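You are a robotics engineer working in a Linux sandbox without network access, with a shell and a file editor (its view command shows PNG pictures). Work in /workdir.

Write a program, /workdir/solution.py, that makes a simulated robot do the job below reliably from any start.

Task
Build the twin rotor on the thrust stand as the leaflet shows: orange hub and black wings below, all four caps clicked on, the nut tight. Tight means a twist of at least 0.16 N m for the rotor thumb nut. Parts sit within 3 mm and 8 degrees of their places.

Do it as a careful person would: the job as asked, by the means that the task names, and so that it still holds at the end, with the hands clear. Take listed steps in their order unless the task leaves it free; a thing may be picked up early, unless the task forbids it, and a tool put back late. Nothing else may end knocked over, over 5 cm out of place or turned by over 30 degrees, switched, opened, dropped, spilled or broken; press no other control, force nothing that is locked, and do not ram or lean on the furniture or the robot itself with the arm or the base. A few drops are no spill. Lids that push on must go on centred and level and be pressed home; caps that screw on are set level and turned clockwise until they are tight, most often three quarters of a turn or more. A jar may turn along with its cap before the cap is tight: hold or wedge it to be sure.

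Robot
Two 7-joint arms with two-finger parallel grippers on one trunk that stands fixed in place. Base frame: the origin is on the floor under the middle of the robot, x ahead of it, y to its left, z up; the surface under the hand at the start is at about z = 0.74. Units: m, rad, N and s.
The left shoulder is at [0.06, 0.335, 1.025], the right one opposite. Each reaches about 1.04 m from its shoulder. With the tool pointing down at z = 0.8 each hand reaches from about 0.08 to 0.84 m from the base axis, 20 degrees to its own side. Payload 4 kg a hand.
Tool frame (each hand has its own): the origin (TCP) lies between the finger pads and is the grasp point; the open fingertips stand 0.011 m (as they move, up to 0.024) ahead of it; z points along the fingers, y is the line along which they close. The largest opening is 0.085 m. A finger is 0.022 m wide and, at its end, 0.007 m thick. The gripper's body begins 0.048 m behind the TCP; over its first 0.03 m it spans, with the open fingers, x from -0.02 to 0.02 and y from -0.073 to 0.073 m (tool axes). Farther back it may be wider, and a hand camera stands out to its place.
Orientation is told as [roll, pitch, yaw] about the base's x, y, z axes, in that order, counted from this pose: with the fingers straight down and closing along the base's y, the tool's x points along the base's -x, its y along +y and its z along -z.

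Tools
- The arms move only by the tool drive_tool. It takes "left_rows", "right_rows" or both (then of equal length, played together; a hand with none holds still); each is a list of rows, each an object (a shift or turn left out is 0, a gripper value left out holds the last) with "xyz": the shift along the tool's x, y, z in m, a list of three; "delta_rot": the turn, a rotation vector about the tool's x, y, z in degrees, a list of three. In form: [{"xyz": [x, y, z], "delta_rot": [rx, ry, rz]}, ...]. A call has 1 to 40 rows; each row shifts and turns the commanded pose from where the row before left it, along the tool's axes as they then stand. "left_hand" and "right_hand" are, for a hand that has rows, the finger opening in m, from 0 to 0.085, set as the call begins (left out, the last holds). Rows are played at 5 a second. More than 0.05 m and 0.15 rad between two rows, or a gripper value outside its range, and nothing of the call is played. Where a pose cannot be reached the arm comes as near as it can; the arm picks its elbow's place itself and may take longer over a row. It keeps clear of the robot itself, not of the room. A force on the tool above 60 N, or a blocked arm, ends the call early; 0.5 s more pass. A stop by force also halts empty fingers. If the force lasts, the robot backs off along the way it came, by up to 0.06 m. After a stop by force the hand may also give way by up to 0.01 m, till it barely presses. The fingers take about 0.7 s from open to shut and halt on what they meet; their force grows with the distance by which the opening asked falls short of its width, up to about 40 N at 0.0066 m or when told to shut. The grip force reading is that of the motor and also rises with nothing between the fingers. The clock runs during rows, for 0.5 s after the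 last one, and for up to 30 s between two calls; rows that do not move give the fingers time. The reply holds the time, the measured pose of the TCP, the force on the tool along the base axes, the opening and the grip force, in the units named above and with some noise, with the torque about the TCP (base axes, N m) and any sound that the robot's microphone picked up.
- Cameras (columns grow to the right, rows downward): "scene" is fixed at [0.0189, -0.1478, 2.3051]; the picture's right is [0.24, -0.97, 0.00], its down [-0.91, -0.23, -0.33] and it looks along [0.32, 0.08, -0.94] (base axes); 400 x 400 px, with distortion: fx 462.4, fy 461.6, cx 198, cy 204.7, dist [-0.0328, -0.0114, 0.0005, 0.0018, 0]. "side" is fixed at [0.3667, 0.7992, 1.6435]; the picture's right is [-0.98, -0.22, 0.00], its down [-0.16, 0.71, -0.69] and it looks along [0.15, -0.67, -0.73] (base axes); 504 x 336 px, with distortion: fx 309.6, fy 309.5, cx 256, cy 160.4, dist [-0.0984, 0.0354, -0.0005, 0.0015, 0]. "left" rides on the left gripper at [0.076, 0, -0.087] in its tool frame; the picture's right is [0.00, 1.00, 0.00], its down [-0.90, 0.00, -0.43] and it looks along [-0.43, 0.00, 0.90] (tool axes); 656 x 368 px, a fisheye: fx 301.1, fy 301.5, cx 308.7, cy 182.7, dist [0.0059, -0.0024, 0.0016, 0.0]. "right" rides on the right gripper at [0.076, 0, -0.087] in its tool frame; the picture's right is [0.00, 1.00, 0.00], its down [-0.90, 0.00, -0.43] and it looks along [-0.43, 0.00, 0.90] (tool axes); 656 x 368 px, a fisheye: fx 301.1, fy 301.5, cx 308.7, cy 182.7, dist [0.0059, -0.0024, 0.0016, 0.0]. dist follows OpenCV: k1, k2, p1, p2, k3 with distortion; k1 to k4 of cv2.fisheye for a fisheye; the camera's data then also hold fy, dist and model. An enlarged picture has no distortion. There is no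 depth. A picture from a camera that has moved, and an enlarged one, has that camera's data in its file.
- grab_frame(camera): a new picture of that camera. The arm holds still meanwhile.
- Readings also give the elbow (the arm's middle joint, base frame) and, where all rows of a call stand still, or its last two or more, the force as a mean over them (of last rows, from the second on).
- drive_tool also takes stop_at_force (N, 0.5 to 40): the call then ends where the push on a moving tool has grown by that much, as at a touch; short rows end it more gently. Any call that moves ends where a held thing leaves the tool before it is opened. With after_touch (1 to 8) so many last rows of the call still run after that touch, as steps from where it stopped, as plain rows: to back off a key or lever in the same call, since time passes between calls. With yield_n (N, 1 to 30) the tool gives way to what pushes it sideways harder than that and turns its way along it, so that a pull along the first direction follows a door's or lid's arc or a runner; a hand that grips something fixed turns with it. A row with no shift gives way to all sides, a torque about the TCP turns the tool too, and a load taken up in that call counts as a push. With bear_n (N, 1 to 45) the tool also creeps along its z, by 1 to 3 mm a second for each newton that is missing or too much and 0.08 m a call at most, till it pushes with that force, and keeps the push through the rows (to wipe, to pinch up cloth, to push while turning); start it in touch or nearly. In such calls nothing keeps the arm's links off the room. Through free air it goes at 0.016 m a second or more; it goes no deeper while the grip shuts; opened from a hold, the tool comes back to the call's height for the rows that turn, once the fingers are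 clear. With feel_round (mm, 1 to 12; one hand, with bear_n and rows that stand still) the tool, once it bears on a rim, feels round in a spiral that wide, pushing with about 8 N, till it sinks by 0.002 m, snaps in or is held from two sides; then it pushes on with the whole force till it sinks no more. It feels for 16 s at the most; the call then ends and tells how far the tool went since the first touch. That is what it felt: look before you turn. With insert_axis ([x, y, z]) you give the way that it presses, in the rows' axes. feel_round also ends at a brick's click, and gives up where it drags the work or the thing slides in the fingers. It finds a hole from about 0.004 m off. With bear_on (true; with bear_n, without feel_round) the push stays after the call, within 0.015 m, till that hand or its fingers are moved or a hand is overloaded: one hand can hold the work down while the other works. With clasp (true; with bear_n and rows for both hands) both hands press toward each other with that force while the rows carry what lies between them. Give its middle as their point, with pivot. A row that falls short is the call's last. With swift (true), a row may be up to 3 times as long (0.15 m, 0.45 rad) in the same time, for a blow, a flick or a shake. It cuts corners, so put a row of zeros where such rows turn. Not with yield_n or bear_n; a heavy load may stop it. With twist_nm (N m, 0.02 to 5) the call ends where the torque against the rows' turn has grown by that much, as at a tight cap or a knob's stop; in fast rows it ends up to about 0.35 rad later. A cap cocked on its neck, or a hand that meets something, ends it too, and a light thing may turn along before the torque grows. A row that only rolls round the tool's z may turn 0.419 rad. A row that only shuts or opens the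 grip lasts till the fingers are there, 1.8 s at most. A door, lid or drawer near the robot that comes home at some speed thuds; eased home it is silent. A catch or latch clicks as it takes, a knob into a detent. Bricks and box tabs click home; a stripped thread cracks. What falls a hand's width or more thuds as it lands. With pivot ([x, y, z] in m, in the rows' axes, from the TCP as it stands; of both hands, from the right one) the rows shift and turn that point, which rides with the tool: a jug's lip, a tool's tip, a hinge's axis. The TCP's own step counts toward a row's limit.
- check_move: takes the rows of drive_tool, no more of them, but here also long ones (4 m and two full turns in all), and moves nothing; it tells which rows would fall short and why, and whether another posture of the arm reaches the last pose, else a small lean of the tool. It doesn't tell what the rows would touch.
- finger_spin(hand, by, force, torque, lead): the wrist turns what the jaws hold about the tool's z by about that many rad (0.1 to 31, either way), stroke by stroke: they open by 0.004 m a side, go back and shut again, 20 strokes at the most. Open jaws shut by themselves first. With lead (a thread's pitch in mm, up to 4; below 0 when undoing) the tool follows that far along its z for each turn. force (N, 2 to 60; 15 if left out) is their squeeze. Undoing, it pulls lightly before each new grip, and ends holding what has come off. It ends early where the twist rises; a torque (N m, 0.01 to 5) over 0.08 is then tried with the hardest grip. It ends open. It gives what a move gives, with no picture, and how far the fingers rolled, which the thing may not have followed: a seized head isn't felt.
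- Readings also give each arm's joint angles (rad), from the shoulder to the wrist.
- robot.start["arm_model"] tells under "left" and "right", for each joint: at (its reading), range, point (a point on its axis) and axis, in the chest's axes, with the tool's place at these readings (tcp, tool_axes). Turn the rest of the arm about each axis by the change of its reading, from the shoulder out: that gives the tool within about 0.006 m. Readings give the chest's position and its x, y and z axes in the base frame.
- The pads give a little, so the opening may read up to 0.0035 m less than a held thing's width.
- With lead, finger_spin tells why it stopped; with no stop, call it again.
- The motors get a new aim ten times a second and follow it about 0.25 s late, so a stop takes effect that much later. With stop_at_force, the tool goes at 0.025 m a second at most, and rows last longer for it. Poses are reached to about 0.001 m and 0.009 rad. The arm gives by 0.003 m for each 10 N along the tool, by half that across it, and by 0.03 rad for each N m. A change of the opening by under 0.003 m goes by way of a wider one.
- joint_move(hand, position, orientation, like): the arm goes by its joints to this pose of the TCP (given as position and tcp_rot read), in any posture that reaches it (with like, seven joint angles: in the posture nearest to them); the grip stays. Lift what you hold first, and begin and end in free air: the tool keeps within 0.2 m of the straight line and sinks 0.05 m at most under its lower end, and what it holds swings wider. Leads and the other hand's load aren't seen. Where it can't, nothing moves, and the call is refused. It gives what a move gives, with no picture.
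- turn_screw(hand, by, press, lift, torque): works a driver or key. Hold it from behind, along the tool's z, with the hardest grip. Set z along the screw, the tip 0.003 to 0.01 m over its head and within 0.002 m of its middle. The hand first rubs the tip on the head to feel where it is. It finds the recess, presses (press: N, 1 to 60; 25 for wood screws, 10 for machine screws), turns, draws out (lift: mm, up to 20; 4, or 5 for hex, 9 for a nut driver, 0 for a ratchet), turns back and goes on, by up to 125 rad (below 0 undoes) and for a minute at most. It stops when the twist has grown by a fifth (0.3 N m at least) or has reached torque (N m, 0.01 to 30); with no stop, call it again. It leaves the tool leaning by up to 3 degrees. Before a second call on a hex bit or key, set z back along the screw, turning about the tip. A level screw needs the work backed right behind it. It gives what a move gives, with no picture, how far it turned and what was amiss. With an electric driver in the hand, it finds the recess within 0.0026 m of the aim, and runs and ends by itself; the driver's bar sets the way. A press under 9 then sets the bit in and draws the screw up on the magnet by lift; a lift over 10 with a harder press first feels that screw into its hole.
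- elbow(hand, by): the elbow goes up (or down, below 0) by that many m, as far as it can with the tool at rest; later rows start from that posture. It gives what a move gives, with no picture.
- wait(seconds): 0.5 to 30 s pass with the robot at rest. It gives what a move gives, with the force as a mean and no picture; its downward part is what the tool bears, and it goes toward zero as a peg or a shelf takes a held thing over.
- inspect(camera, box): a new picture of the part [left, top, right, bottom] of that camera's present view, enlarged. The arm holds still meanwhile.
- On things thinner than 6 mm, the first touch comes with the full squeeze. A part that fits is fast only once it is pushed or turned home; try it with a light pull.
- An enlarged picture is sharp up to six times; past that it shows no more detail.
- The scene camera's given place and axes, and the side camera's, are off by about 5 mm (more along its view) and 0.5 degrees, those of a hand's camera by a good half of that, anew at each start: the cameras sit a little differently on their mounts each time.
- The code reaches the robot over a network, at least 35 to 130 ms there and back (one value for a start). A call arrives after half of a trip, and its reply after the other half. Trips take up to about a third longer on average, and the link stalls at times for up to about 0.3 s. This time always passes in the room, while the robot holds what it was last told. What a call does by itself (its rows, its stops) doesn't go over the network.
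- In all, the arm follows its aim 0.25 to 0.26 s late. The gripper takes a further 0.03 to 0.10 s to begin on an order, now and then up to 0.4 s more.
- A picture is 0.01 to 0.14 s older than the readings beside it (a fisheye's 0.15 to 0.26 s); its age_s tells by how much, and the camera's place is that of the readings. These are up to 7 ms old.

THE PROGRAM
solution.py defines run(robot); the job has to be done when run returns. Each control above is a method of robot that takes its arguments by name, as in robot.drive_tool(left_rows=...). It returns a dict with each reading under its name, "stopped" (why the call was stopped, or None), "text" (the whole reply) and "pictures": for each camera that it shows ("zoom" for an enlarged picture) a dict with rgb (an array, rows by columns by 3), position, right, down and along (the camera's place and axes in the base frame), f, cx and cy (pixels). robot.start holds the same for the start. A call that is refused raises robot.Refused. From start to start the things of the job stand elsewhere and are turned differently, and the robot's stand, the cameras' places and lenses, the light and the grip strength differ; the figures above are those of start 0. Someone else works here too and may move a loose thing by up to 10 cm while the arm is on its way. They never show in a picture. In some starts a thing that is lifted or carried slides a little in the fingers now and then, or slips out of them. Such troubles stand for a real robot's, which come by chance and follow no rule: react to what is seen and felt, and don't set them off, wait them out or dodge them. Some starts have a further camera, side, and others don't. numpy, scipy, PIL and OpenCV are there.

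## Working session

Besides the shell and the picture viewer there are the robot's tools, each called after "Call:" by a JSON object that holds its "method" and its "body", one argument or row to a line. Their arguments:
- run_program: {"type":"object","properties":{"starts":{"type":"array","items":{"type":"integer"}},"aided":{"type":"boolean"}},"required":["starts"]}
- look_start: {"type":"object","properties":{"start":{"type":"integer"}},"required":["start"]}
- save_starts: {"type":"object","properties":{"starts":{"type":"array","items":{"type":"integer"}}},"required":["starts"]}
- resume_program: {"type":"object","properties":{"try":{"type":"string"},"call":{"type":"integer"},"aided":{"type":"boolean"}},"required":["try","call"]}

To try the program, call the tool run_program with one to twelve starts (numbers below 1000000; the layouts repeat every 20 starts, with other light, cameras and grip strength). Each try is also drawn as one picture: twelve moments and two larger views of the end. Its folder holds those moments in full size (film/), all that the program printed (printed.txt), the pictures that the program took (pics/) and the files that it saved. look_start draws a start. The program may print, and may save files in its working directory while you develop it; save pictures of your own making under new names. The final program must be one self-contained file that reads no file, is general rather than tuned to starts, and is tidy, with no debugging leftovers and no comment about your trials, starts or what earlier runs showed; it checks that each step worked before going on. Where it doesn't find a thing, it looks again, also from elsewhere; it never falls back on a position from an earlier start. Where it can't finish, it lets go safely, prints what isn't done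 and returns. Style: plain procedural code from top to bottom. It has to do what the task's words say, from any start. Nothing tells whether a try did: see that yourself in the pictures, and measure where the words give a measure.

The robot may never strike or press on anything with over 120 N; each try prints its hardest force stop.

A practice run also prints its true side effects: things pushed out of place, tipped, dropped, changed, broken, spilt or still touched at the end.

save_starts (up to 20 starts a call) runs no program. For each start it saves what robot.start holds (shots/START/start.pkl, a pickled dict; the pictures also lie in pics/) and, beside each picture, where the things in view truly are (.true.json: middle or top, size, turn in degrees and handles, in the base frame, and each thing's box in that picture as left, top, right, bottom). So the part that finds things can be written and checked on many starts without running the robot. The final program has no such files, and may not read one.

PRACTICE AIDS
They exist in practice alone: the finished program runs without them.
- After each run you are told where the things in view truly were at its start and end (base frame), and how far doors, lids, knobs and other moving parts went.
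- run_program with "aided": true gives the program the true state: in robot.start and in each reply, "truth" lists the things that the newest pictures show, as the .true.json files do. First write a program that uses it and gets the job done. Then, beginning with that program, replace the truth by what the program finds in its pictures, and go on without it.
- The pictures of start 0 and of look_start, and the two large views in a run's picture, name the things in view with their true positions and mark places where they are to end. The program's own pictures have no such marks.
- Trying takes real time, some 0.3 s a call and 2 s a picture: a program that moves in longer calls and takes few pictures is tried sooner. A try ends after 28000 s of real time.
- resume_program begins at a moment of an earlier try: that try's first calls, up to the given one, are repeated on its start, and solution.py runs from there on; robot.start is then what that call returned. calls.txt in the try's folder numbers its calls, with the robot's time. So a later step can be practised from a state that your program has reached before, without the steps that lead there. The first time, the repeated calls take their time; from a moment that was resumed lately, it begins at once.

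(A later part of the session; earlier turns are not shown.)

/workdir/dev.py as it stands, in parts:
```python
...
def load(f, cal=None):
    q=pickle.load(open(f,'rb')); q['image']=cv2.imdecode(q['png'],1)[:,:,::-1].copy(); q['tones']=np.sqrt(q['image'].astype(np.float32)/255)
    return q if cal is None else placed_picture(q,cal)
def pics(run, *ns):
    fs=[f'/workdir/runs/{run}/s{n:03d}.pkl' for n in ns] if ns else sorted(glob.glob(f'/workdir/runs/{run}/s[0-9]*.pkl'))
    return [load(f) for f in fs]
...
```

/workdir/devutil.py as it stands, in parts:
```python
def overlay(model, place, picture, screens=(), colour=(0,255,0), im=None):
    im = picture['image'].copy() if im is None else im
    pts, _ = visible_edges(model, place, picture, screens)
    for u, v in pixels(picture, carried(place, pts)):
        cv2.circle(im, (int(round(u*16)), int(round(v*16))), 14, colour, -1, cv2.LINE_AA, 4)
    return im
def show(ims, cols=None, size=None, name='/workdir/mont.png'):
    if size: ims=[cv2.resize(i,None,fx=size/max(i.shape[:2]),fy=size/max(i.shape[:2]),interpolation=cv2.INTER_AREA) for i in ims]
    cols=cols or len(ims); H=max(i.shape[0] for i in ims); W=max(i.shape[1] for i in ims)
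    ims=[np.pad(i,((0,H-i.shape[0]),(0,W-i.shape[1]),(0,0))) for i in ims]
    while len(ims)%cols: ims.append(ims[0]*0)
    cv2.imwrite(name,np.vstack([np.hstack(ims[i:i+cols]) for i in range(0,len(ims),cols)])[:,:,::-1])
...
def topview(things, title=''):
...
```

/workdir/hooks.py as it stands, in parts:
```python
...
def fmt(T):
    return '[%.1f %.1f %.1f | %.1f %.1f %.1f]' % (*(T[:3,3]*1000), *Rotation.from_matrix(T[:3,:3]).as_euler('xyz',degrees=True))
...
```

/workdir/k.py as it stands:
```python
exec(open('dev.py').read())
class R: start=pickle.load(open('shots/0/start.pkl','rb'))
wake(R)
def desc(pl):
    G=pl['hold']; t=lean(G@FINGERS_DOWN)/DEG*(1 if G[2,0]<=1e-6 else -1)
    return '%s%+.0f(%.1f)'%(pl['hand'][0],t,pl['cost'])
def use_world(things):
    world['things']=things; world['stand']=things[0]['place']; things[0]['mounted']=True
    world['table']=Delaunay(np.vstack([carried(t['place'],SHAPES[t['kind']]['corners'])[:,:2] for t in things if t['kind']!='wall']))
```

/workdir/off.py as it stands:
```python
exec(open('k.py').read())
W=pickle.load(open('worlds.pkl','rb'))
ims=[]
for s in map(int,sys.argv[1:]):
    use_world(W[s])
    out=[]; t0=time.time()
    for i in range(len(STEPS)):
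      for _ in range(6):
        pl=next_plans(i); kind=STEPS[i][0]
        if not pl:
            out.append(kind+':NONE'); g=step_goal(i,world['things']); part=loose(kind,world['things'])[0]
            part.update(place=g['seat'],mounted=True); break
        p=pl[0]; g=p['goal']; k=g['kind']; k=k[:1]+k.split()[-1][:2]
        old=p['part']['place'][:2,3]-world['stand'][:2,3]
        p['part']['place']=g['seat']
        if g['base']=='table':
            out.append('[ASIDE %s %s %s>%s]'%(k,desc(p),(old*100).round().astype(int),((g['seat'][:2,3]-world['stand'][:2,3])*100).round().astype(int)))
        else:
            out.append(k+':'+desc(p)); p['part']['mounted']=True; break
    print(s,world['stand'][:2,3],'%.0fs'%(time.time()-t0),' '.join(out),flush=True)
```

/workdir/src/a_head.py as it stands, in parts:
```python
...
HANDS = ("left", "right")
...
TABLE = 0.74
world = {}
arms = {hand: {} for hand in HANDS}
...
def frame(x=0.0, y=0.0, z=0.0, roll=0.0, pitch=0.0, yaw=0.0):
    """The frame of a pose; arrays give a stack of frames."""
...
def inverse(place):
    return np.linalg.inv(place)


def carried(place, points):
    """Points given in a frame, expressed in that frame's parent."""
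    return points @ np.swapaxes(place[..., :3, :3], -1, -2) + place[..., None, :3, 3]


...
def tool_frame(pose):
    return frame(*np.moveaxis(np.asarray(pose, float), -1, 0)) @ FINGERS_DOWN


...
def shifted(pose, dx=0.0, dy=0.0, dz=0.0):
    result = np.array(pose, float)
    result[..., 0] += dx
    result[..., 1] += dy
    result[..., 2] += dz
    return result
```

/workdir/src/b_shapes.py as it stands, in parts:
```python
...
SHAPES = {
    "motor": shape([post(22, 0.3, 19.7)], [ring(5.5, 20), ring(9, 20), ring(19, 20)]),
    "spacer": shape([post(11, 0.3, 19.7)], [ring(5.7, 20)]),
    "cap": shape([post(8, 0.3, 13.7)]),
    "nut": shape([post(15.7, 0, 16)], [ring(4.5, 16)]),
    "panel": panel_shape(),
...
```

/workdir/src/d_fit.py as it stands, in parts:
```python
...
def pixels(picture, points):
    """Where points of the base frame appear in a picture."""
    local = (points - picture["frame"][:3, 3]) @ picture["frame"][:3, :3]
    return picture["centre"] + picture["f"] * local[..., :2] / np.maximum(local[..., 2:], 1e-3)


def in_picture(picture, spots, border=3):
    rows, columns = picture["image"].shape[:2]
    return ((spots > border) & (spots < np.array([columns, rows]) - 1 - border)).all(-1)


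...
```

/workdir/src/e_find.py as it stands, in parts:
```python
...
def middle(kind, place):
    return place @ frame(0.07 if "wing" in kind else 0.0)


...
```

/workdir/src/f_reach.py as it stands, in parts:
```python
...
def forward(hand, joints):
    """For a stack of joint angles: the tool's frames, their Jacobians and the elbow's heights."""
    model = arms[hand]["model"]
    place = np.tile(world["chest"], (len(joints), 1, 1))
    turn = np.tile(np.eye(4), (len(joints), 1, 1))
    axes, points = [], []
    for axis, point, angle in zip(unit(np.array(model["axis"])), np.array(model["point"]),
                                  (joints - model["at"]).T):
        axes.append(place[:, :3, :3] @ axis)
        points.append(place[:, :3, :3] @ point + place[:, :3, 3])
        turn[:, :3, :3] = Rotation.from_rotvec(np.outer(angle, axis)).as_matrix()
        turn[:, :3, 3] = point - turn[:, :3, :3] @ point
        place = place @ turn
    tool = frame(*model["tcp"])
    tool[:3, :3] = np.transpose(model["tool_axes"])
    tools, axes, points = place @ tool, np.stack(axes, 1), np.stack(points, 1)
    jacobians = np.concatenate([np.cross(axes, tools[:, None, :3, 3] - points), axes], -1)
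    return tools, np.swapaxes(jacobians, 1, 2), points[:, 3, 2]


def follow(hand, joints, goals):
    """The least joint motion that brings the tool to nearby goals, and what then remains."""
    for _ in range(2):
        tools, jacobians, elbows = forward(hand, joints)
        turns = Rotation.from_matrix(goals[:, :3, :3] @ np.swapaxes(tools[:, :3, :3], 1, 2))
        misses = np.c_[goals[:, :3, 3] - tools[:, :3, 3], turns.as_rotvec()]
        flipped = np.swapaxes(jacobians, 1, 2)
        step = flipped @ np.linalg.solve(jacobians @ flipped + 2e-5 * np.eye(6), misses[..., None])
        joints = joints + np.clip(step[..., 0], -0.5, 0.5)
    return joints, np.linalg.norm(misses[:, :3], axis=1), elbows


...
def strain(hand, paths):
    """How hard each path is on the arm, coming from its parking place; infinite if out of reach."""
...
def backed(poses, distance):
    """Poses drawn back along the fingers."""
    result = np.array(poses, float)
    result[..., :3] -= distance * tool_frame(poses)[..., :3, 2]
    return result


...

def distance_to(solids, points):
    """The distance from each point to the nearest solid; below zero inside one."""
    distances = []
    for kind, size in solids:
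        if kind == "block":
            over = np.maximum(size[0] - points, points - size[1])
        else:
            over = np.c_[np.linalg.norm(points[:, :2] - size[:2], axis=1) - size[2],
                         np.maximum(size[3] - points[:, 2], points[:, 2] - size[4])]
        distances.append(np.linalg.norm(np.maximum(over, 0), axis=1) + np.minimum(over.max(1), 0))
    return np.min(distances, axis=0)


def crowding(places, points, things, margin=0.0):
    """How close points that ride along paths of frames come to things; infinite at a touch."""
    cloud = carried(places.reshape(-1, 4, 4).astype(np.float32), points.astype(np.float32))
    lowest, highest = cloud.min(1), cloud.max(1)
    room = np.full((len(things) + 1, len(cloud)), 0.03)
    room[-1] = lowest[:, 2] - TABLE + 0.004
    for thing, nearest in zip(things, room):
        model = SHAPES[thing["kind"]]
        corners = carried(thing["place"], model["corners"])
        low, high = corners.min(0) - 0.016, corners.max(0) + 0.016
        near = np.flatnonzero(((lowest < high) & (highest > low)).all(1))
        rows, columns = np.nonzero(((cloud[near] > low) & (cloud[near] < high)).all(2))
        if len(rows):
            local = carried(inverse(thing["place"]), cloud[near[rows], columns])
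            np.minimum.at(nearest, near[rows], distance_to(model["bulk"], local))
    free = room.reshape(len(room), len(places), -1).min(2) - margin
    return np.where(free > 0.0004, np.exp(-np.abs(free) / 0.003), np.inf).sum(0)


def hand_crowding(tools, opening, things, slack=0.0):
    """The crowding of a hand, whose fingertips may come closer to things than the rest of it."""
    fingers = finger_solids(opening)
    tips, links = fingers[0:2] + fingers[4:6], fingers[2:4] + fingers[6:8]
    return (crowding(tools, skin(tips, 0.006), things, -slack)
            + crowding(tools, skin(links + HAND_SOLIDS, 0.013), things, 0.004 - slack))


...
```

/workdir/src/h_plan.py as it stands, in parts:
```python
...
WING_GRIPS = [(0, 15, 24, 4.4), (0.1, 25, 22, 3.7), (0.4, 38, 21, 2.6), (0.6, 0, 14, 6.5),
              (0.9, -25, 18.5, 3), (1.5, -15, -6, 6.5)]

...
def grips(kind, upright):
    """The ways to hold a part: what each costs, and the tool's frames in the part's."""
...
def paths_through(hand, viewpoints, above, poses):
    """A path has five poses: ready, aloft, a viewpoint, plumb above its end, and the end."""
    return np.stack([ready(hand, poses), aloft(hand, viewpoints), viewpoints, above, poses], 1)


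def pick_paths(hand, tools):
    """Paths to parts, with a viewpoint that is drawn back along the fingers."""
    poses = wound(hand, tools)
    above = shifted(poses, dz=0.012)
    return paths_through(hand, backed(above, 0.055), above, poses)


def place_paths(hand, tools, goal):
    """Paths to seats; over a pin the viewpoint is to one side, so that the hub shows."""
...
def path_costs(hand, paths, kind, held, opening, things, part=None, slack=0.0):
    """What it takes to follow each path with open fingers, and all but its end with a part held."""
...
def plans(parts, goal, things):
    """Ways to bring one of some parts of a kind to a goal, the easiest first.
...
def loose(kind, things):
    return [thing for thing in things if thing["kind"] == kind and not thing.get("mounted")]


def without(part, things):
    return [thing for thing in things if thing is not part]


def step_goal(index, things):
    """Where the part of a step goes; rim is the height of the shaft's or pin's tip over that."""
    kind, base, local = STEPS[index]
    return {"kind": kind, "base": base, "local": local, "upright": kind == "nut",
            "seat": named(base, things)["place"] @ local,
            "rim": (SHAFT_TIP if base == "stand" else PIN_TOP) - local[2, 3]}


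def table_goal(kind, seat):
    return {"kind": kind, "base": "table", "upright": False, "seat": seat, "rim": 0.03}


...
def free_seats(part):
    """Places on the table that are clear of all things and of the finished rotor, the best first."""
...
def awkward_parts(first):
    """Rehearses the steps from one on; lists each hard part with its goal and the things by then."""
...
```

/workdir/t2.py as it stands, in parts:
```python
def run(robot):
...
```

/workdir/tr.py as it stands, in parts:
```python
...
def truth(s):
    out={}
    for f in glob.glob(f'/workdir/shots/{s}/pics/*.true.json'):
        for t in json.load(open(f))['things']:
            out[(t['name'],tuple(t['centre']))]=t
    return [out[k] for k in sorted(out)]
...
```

```bash
cd /workdir && cat > dbg.py <<'EOF'
exec(open('k.py').read())
W=pickle.load(open('worlds.pkl','rb'))
show([topview(W[s],str(s)) for s in (4,7,0,8)],2)
use_world(W[7])
for i in range(3):
    g=step_goal(i,world['things']); p=plans(loose(g['kind'],world['things']),g,world['things'])[0]
    p['part'].update(place=g['seat'],mounted=True)
g=step_goal(3,world['things']); print(fmt(g['seat']))
eff,holds=grips('black wing',False)
for hand in HANDS:
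    P=place_paths(hand,g['seat']@holds,g)
    print(hand,'strain',strain(hand,P)); print(' all',path_costs(hand,P,'black wing',inverse(holds),.024,world['things']))
    print(' end',hand_crowding(tool_frame(P[:,-1:]),.024,world['things']))
    print(P[:,-1,5])
    part=loose('black wing',world['things'])[0]
    P=pick_paths(hand,part['place']@holds); print(' pick',fmt(part['place']),path_costs(hand,P,'black wing',inverse(holds),.028,world['things'],part))
import cProfile,pstats
use_world(W[0])
cProfile.run('awkward_parts(0)','prof'); pstats.Stats('prof').sort_stats('tottime').print_stats(12)
EOF
OMP_NUM_THREADS=1 python dbg.py 2>&1 | cut -c1-170
```

```text
[455.8 -12.3 806.0 | 0.0 0.0 -90.0]
left strain [0.36  1.19    inf 0.109 0.107 0.107 0.495 1.457 3.09  0.138 0.109 0.109]
 all [2.232 3.142   inf   inf   inf   inf   inf 3.61  6.029   inf   inf   inf]
 end [0.606 0.632 0.685   inf   inf   inf   inf 0.699 0.685   inf   inf   inf]
[1.571 1.571 1.571 1.571 4.712 4.712 4.712 4.712 4.712 4.712 1.571 1.571]
 pick [519.1 99.3 740.0 | 0.0 0.0 -86.0] [inf inf inf inf inf inf inf inf inf inf inf inf]
right strain [0.107 0.107 0.148 0.107 0.723 0.339 0.108 0.108 0.108 0.111 0.43  0.244]
 all [1.979 2.059 2.259   inf   inf   inf   inf 2.261 2.22    inf   inf   inf]
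 end [0.606 0.632 0.685   inf   inf   inf   inf 0.699 0.685   inf   inf   inf]
[-4.712 -4.712 -4.712 -4.712 -1.571 -1.571 -1.571 -1.571 -1.571 -1.571 -4.712 -4.712]
 pick [519.1 99.3 740.0 | 0.0 0.0 -86.0] [inf inf inf inf inf inf inf inf inf inf inf inf]
Tue Dec 22 01:51:11 2026    prof

         2492836 function calls in 31.694 seconds

   Ordered by: internal time
   List reduced from 214 to 12 due to restriction <12>

   ncalls  tottime  percall  cumtime  percall filename:lineno(function)
    71301   13.723    0.000   13.723    0.000 {method 'reduce' of 'numpy.ufunc' objects}
     8451    2.722    0.000    2.755    0.000 /workdir/src/a_head.py:52(carried)
     3960    2.491    0.001    4.471    0.001 /workdir/src/f_reach.py:9(forward)
      332    2.174    0.007   20.761    0.063 /workdir/src/f_reach.py:131(crowding)
      887    1.522    0.002    5.642    0.006 /workdir/src/f_reach.py:118(distance_to)
     1980    1.231    0.001    8.420    0.004 /workdir/src/f_reach.py:29(follow)
     5460    0.924    0.000    1.267    0.000 /workdir/src/a_head.py:37(frame)
    13208    0.342    0.000    0.342    0.000 {method 'nonzero' of 'numpy.ndarray' objects}
```

View /workdir/mont.png

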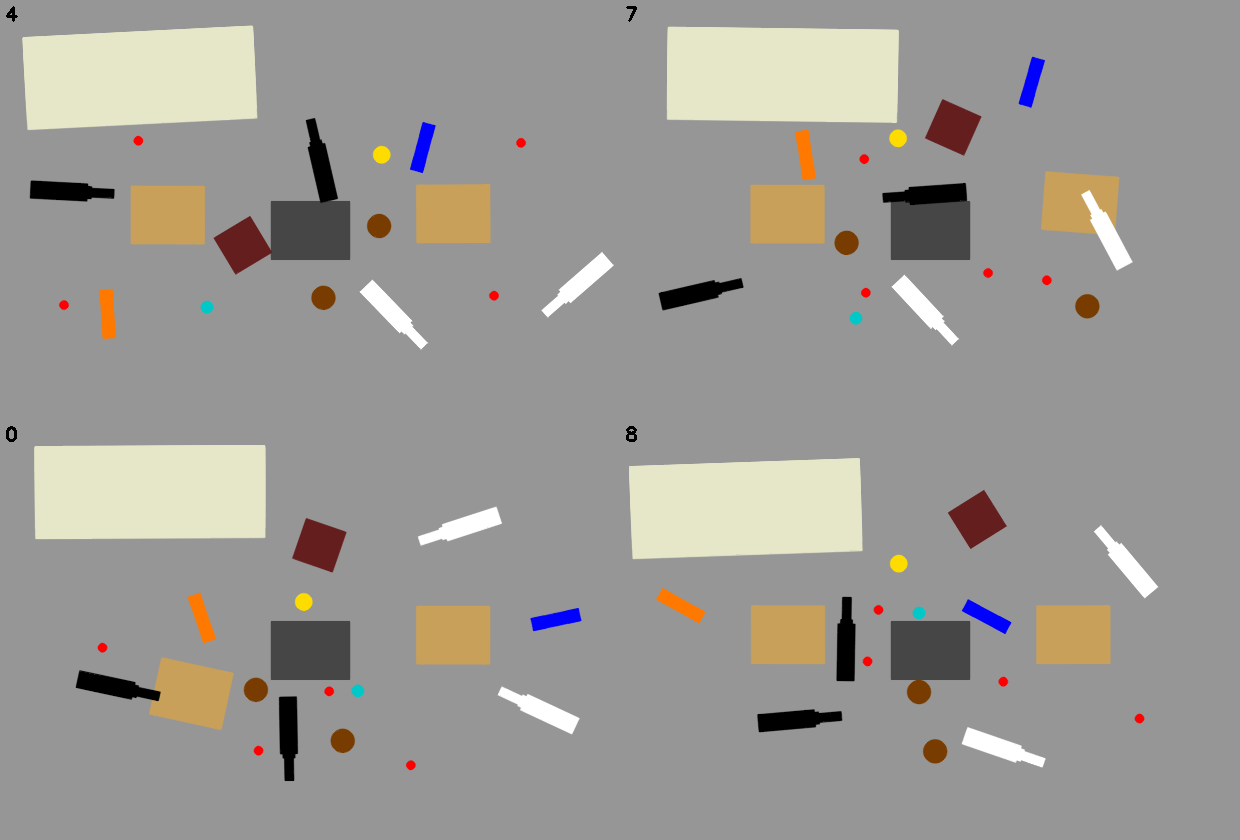

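```bash
cd /workdir && python - <<'EOF'
p='src/f_reach.py'; s=open(p).read()
a=s.index('def distance_to('); b=s.index('def hand_crowding(')
s=s[:a]+'''def distance_to(solids, points):
    """The distance from each point to the nearest solid; below zero inside one."""
    points, distances = np.ascontiguousarray(points.T), []
    for kind, size in solids:
        if kind == "block":
            over = np.maximum(size[0, :, None] - points, points - size[1, :, None])
        else:
            over = np.stack([np.hypot(points[0] - size[0], points[1] - size[1]) - size[2],
                             np.maximum(size[3] - points[2], points[2] - size[4])])
        distances.append(np.sqrt((np.maximum(over, 0) ** 2).sum(0)) + np.minimum(over.max(0), 0))
    return np.min(distances, axis=0)


def crowding(places, points, things, margin=0.0):
    """How close points that ride along paths of frames come to things; infinite at a touch."""
    cloud = (places[..., :3, :].reshape(-1, 4).astype(np.float32)
             @ np.vstack([points.T, np.ones(len(points))]).astype(np.float32))
    cloud = cloud.reshape(-1, 3, len(points))
    lowest, highest = cloud.min(2), cloud.max(2)
    room = np.full((len(things) + 1, len(cloud)), 0.03)
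    room[-1] = lowest[:, 2] - TABLE + 0.004
    for thing, nearest in zip(things, room):
        model = SHAPES[thing["kind"]]
        corners = carried(thing["place"], model["corners"]).astype(np.float32)
        low, high = corners.min(0) - 0.014, corners.max(0) + 0.014
        near = np.flatnonzero(((lowest < high) & (highest > low)).all(1))
        close = cloud[near]
        rows, columns = np.nonzero(((close > low[:, None]) & (close < high[:, None])).all(1))
        if len(rows):
            local = carried(inverse(thing["place"]), close[rows, :, columns])
            np.minimum.at(nearest, near[rows], distance_to(model["bulk"], local))
    free = room.reshape(len(room), len(places), -1).min(2) - margin
    return np.where(free > 0.0004, np.exp(-np.abs(free) / 0.003), np.inf).sum(0)


'''+s[b:]
open(p,'w').write(s)
EOF
cat > dbg.py <<'EOF'
exec(open('k.py').read())
W=pickle.load(open('worlds.pkl','rb'))
print([t for t in truth(7) if 'black' in t['name']])
P=pics('010_start7'); 
use_world(W[7])
w=[t for t in world['things'] if t['kind']=='black wing' and abs(t['place'][0,3]-.519)<.01][0]
ims=[]
for p in P:
    uv=pixels(p,carried(middle('black wing',w['place']),np.zeros((1,3))))[0]
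    if in_picture(p,uv,80):
        im=overlay(SHAPES['black wing'],w['place'],p); u,v=uv.astype(int); ims.append(cv2.resize(im[max(0,v-110):v+110,max(0,u-110):u+110],(440,440)))
show(ims[:3],3)
use_world(W[4])
for i in range(2):
    g=step_goal(i,world['things']); p=plans(loose(g['kind'],world['things']),g,world['things'])[0]
    p['part'].update(place=g['seat'],mounted=True)
import cProfile,pstats
cProfile.run('A=awkward_parts(2)','prof'); pstats.Stats('prof').sort_stats('tottime').print_stats(8)
for part,goal,later in A:
    print(part['kind'],fmt(part['place']))
    for seat in free_seats(part)[:5]:
        o=plans([part], table_goal(part["kind"], seat), world["things"]); moved=dict(part,place=seat)
        o2=plans([moved], goal, without(part, later) + [moved])
        print(fmt(seat),o and desc(o[0]),o2 and desc(o2[0]))
EOF
OMP_NUM_THREADS=1 python dbg.py 2>&1 | cut -c1-400
```

```text
[{'name': 'black rotor wing', 'centre': [0.337, 0.458, 0.744], 'size': [0.159, 0.033, 0.012], 'yaw': 103.0, 'tilt': 3, 'foot_top_z': [0.734, 0.754], 'box': [450, 70, 519, 106]}, {'name': 'black rotor wing', 'centre': [0.524, 0.029, 0.745], 'size': [0.159, 0.033, 0.012], 'yaw': -86.0, 'tilt': 10, 'foot_top_z': [0.733, 0.758], 'box': [229, 168, 309, 181]}]
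Tue Dec 22 01:51:47 2026    prof

         1864455 function calls in 10.620 seconds

   Ordered by: internal time
   List reduced from 216 to 8 due to restriction <8>

   ncalls  tottime  percall  cumtime  percall filename:lineno(function)
     3000    1.663    0.001    3.167    0.001 /workdir/src/f_reach.py:9(forward)
      543    0.958    0.002    1.293    0.002 /workdir/src/f_reach.py:118(distance_to)
    53359    0.941    0.000    0.941    0.000 {method 'reduce' of 'numpy.ufunc' objects}
      255    0.883    0.003    3.184    0.012 /workdir/src/f_reach.py:131(crowding)
     1500    0.808    0.001    5.698    0.004 /workdir/src/f_reach.py:29(follow)
     4122    0.598    0.000    0.862    0.000 /workdir/src/a_head.py:37(frame)
     6132    0.300    0.000    0.322    0.000 /workdir/src/a_head.py:52(carried)


panel [573.0 100.0 740.0 | 0.0 0.0 31.0]
[450.0 310.0 740.0 | 0.0 0.0 0.0] [] l-15(3.2)
[450.0 310.0 740.0 | 0.0 0.0 45.0] [] l-15(3.3)
[450.0 70.0 740.0 | 0.0 0.0 0.0] [] r-15(2.5)
[490.0 -270.0 740.0 | 0.0 0.0 45.0] [] r-15(3.0)
[490.0 -290.0 740.0 | 0.0 0.0 0.0] [] r+0(3.1)
```

View /workdir/mont.png

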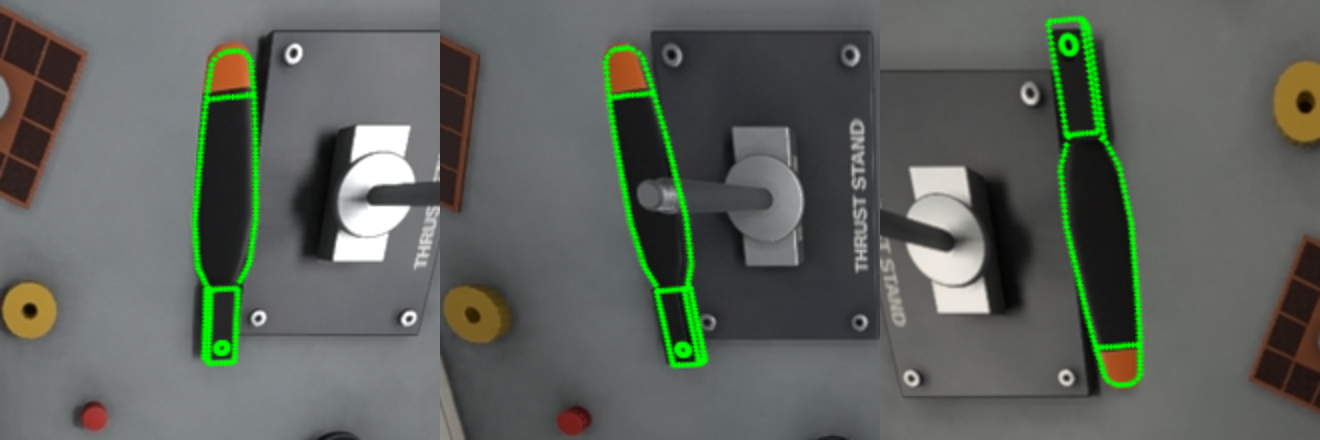

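```bash
cd /workdir && python - <<'EOF'
p='src/f_reach.py'; s=open(p).read()
s=s.replace('''        turns = Rotation.from_matrix(goals[:, :3, :3] @ np.swapaxes(tools[:, :3, :3], 1, 2))
        misses = np.c_[goals[:, :3, 3] - tools[:, :3, 3], turns.as_rotvec()]
''','''        turns = np.cross(tools[:, :3, :3], goals[:, :3, :3], axis=1).sum(2) / 2
        misses = np.c_[goals[:, :3, 3] - tools[:, :3, 3], turns]
''')
s=s.replace('''        turn[:, :3, :3] = Rotation.from_rotvec(np.outer(angle, axis)).as_matrix()
''','''        cross = np.cross(np.eye(3), axis)
        turn[:, :3, :3] = (np.eye(3) + np.multiply.outer(np.sin(angle), cross)
                           + np.multiply.outer(1 - np.cos(angle), cross @ cross))
''')
s=s.replace('''    tool = frame(*model["tcp"])
    tool[:3, :3] = np.transpose(model["tool_axes"])
''','''    tool = np.eye(4)
    tool[:3] = np.transpose([*model["tool_axes"], model["tcp"]])
''')
open(p,'w').write(s)
p='src/h_plan.py'; s=open(p).read()
s=s.replace('''    above = shifted(poses, dz=0.012)
    return paths_through(hand, backed(above, 0.055), above, poses)''','''    above = shifted(poses, dz=0.016)
    return paths_through(hand, backed(above, 0.05), above, poses)''')
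s=s.replace('''              (0.9, -25, 18.5, 3), (1.5, -15, -6, 6.5)]''','''              (0.9, -25, 18.5, 3), (1.5, -15, -6, 6.5), (0, 0, 30, 3), (0.8, 0, 4, 3)]''')
open(p,'w').write(s)
EOF
python - <<'EOF'
exec(open('/workdir/k.py').read())
print(arms['left']['home'])
EOF
(OMP_NUM_THREADS=1 timeout 570 python off.py 0 4 9 11 13 > o1.txt 2>&1 &) ; OMP_NUM_THREADS=1 timeout 560 python off.py 7 14 17 19 6; sleep 10; cat o1.txt
```

```text
[-0.551  0.265  0.     1.438 -0.     1.439  1.093]
7 [0.456 0.018] 56s mmo:l+38(2.5) ohu:r-38(3.1) [ASIDE bwi l+0(5.6) [6 8]>[-1 43]] [ASIDE nnu r-15(1.9) [18  6]>[-13  25]] bwi:l+15(4.1) bwi:l+15(4.9) cca:l-25(2.6) cca:r+25(2.6) ssp:r+38(3.1) mmo:r+38(3.0) bhu:r-15(2.6) wwi:l-15(3.9) wwi:r-15(4.1) cca:l+0(2.5) cca:l-15(2.6) ppa:r-15(3.8) nnu:r+0(2.4)
14 [ 0.504 -0.034] 56s mmo:r+38(2.7) ohu:l+38(3.3) [ASIDE bwi l-15(1.8) [-6 12]>[ 7 32]] [ASIDE ppa l-15(2.2) [11 -2]>[-17 -12]] [ASIDE nnu r-15(1.7) [-14  -3]>[-19  30]] bwi:l+15(3.6) bwi:l+15(5.1) cca:l-25(2.5) cca:r+25(3.0) ssp:l+38(3.2) mmo:r-38(2.9) bhu:r-15(2.1) wwi:l-15(4.7) wwi:r-15(4.3) cca:l+0(3.3) cca:l+25(3.5) ppa:l-15(2.6) nnu:r+0(2.5)
17 [0.61  0.073] 32s mmo:l+38(2.4) ohu:l+38(2.3) bwi:l+15(4.6) black wing:NONE cca:l+25(2.7) cca:r+25(2.9) ssp:l-38(3.4) mmo:r+38(2.4) bhu:l-15(2.1) wwi:l-25(5.4) wwi:r+15(4.3) cca:l+0(3.2) cca:l-15(2.9) ppa:r-25(2.7) nnu:l+0(2.1)
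19 [0.454 0.118] 24s mmo:r+38(2.3) ohu:l+38(2.9) bwi:l+15(3.5) bwi:l+15(4.8) cca:l+25(2.7) cca:r+25(2.7) ssp:l-38(3.2) mmo:r-38(2.1) bhu:l+0(2.0) wwi:l+15(4.0) wwi:r-15(3.7) cca:l+0(2.9) cca:r+38(3.9) ppa:l-15(3.3) nnu:r+0(2.3)
6 [ 0.557 -0.026] 54s mmo:l+38(2.6) ohu:r-38(2.8) [ASIDE wwi r-15(1.4) [  6 -11]>[-17  30]] [ASIDE nnu l+0(1.6) [-17   0]>[-21 -10]] bwi:l+15(4.8) bwi:l+15(5.8) cca:l+25(2.6) cca:r+25(2.7) ssp:l-38(2.7) mmo:l+38(2.8) bhu:r-15(2.9) wwi:r+0(4.8) wwi:r-15(3.9) cca:r+0(2.8) cca:l+0(2.6) ppa:r-25(3.3) nnu:l+0(2.1)
0 [0.555 0.019] 63s mmo:l+38(2.4) ohu:r-38(2.8) [ASIDE wwi r+15(4.6) [ 21 -22]>[ -8 -17]] [ASIDE ppa r-25(2.8) [20 -2]>[ 22 -23]] [ASIDE nnu l-15(1.6) [9 1]>[10 25]] bwi:l+15(3.8) bwi:l+15(5.3) cca:l-25(2.5) cca:r+25(2.7) ssp:l-38(2.7) mmo:l-38(2.4) bhu:r-15(2.6) wwi:r+0(4.9) wwi:r-15(3.8) cca:l+0(3.1) cca:l-15(2.8) ppa:r-15(3.1) nnu:l+0(2.2)
4 [ 0.601 -0.03 ] 29s mmo:r+38(2.4) ohu:l-38(4.5) [ASIDE ppa l+0(2.4) [-3 13]>[-15  34]] bwi:l+15(4.3) bwi:r-25(4.0) cca:l+25(3.1) cca:r+25(3.1) ssp:r+38(3.1) mmo:l+38(2.2) bhu:r-15(2.5) wwi:r+0(5.0) wwi:r+15(4.1) cca:r-15(3.5) cca:l-15(3.0) ppa:l-15(3.2) nnu:r+0(2.5)
9 [0.556 0.073] 47s mmo:r+38(2.7) ohu:l-38(3.5) [ASIDE ssp l+0(4.5) [7 1]>[-15 -22]] [ASIDE ppa l-15(2.8) [20  1]>[-11  26]] bwi:l+15(3.7) bwi:l+15(4.6) cca:l+25(2.6) cca:r+25(2.7) ssp:l+38(3.2) mmo:l+38(2.9) bhu:r+50(5.6) wwi:l+0(4.4) wwi:l-15(3.8) cca:l-15(3.2) cca:l-15(3.3) ppa:l+0(2.9) nnu:r+0(2.5)
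11 [0.654 0.118] 33s mmo:r+38(2.7) ohu:r-38(2.5) [ASIDE bwi l+0(3.9) [ 8 26]>[-20  -7]] bwi:l+15(4.2) bwi:r+15(3.8) cca:l-25(2.7) cca:r+25(2.8) ssp:r-38(3.0) mmo:r-50(3.2) bhu:l-15(2.6) wwi:l-25(5.1) wwi:r-15(4.1) cca:l-15(3.0) cca:r-15(3.1) ppa:l-15(2.6) nnu:l+0(2.6)
13 [0.452 0.02 ] 51s mmo:r+38(2.6) ohu:r+38(2.6) [ASIDE bwi l+0(2.3) [-4 13]>[12 21]] [ASIDE nnu r+0(1.5) [  2 -10]>[-18  15]] bwi:l+15(3.8) bwi:r+15(3.8) cca:l+25(2.4) cca:r+25(2.4) ssp:r+38(3.3) mmo:l-38(2.7) bhu:r+0(2.5) wwi:r+15(4.3) wwi:r-15(6.2) cca:l-15(3.3) cca:l+25(3.6) ppa:l-25(3.5) nnu:r+0(1.9)
```

```bash
cd /workdir && cat > dbg.py <<'EOF'
exec(open('k.py').read())
W=pickle.load(open('worlds.pkl','rb'))
show([topview(W[s],str(s)) for s in (17,)],1)
print([t for t in truth(17) if 'black' in t['name']])
use_world(W[17])
for i in range(2):
    g=step_goal(i,world['things']); p=plans(loose(g['kind'],world['things']),g,world['things'])[0]
    p['part'].update(place=g['seat'],mounted=True)
eff,holds=grips('black wing',False)
for part in loose('black wing',world['things']):
  print(fmt(part['place']))
  for hand in HANDS:
    P=pick_paths(hand,part['place']@holds); print(hand,'strain',strain(hand,P).round(1))
    print('  end',hand_crowding(tool_frame(P[:,-1:]),.022,world['things']).round(1))
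    print('  all',path_costs(hand,P,'black wing',inverse(holds),.022,world['things'],part).round(1))
EOF
OMP_NUM_THREADS=1 python dbg.py 2>&1 | cut -c1-400
```

```text
[{'name': 'black rotor wing', 'centre': [0.662, 0.432, 0.751], 'size': [0.159, 0.033, 0.012], 'yaw': 71.0, 'tilt': 4, 'foot_top_z': [0.742, 0.759], 'box': [379, 236, 400, 252]}, {'name': 'black rotor wing', 'centre': [0.764, 0.133, 0.744], 'size': [0.159, 0.033, 0.012], 'yaw': -102.0, 'tilt': 3, 'foot_top_z': [0.734, 0.754], 'box': [249, 273, 314, 291]}]
[639.0 365.3 746.0 | 0.0 0.0 71.0]
left strain [0.6 1.2 2.1 0.2 0.1 0.1 0.2 0.2 0.6 1.  1.7 0.2 0.1 0.1 0.2 0.2]
  end [0.5 0.6 0.6 0.4 1.  0.4 0.6 0.6 0.5 0.6 0.6 0.4 1.  0.4 0.6 0.6]
  all [2.2 2.8 4.1 1.5 3.3 1.5 2.  2.  2.1 2.7 3.6 1.5 3.3 1.4 2.  2. ]
right strain [inf inf inf inf inf inf inf inf inf inf inf inf inf inf inf inf]
  end [0.5 0.6 0.6 0.4 1.  0.4 0.6 0.6 0.5 0.6 0.6 0.4 1.  0.4 0.6 0.6]
  all [inf inf inf inf inf inf inf inf inf inf inf inf inf inf inf inf]
[778.7 202.1 742.7 | 0.0 3.0 -102.0]
left strain [inf inf inf inf inf inf inf inf inf inf inf inf inf inf inf inf]
  end [0.4 0.4 0.4 0.4 inf inf 0.5 0.5 0.4 0.4 0.4 inf inf inf 0.9 inf]
  all [inf inf inf inf inf inf inf inf inf inf inf inf inf inf inf inf]
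right strain [inf inf inf inf inf inf inf inf inf inf inf inf inf inf inf inf]
  end [0.4 0.4 0.4 0.4 inf inf 0.5 0.5 0.4 0.4 0.4 inf inf inf 0.9 inf]
  all [inf inf inf inf inf inf inf inf inf inf inf inf inf inf inf inf]
```

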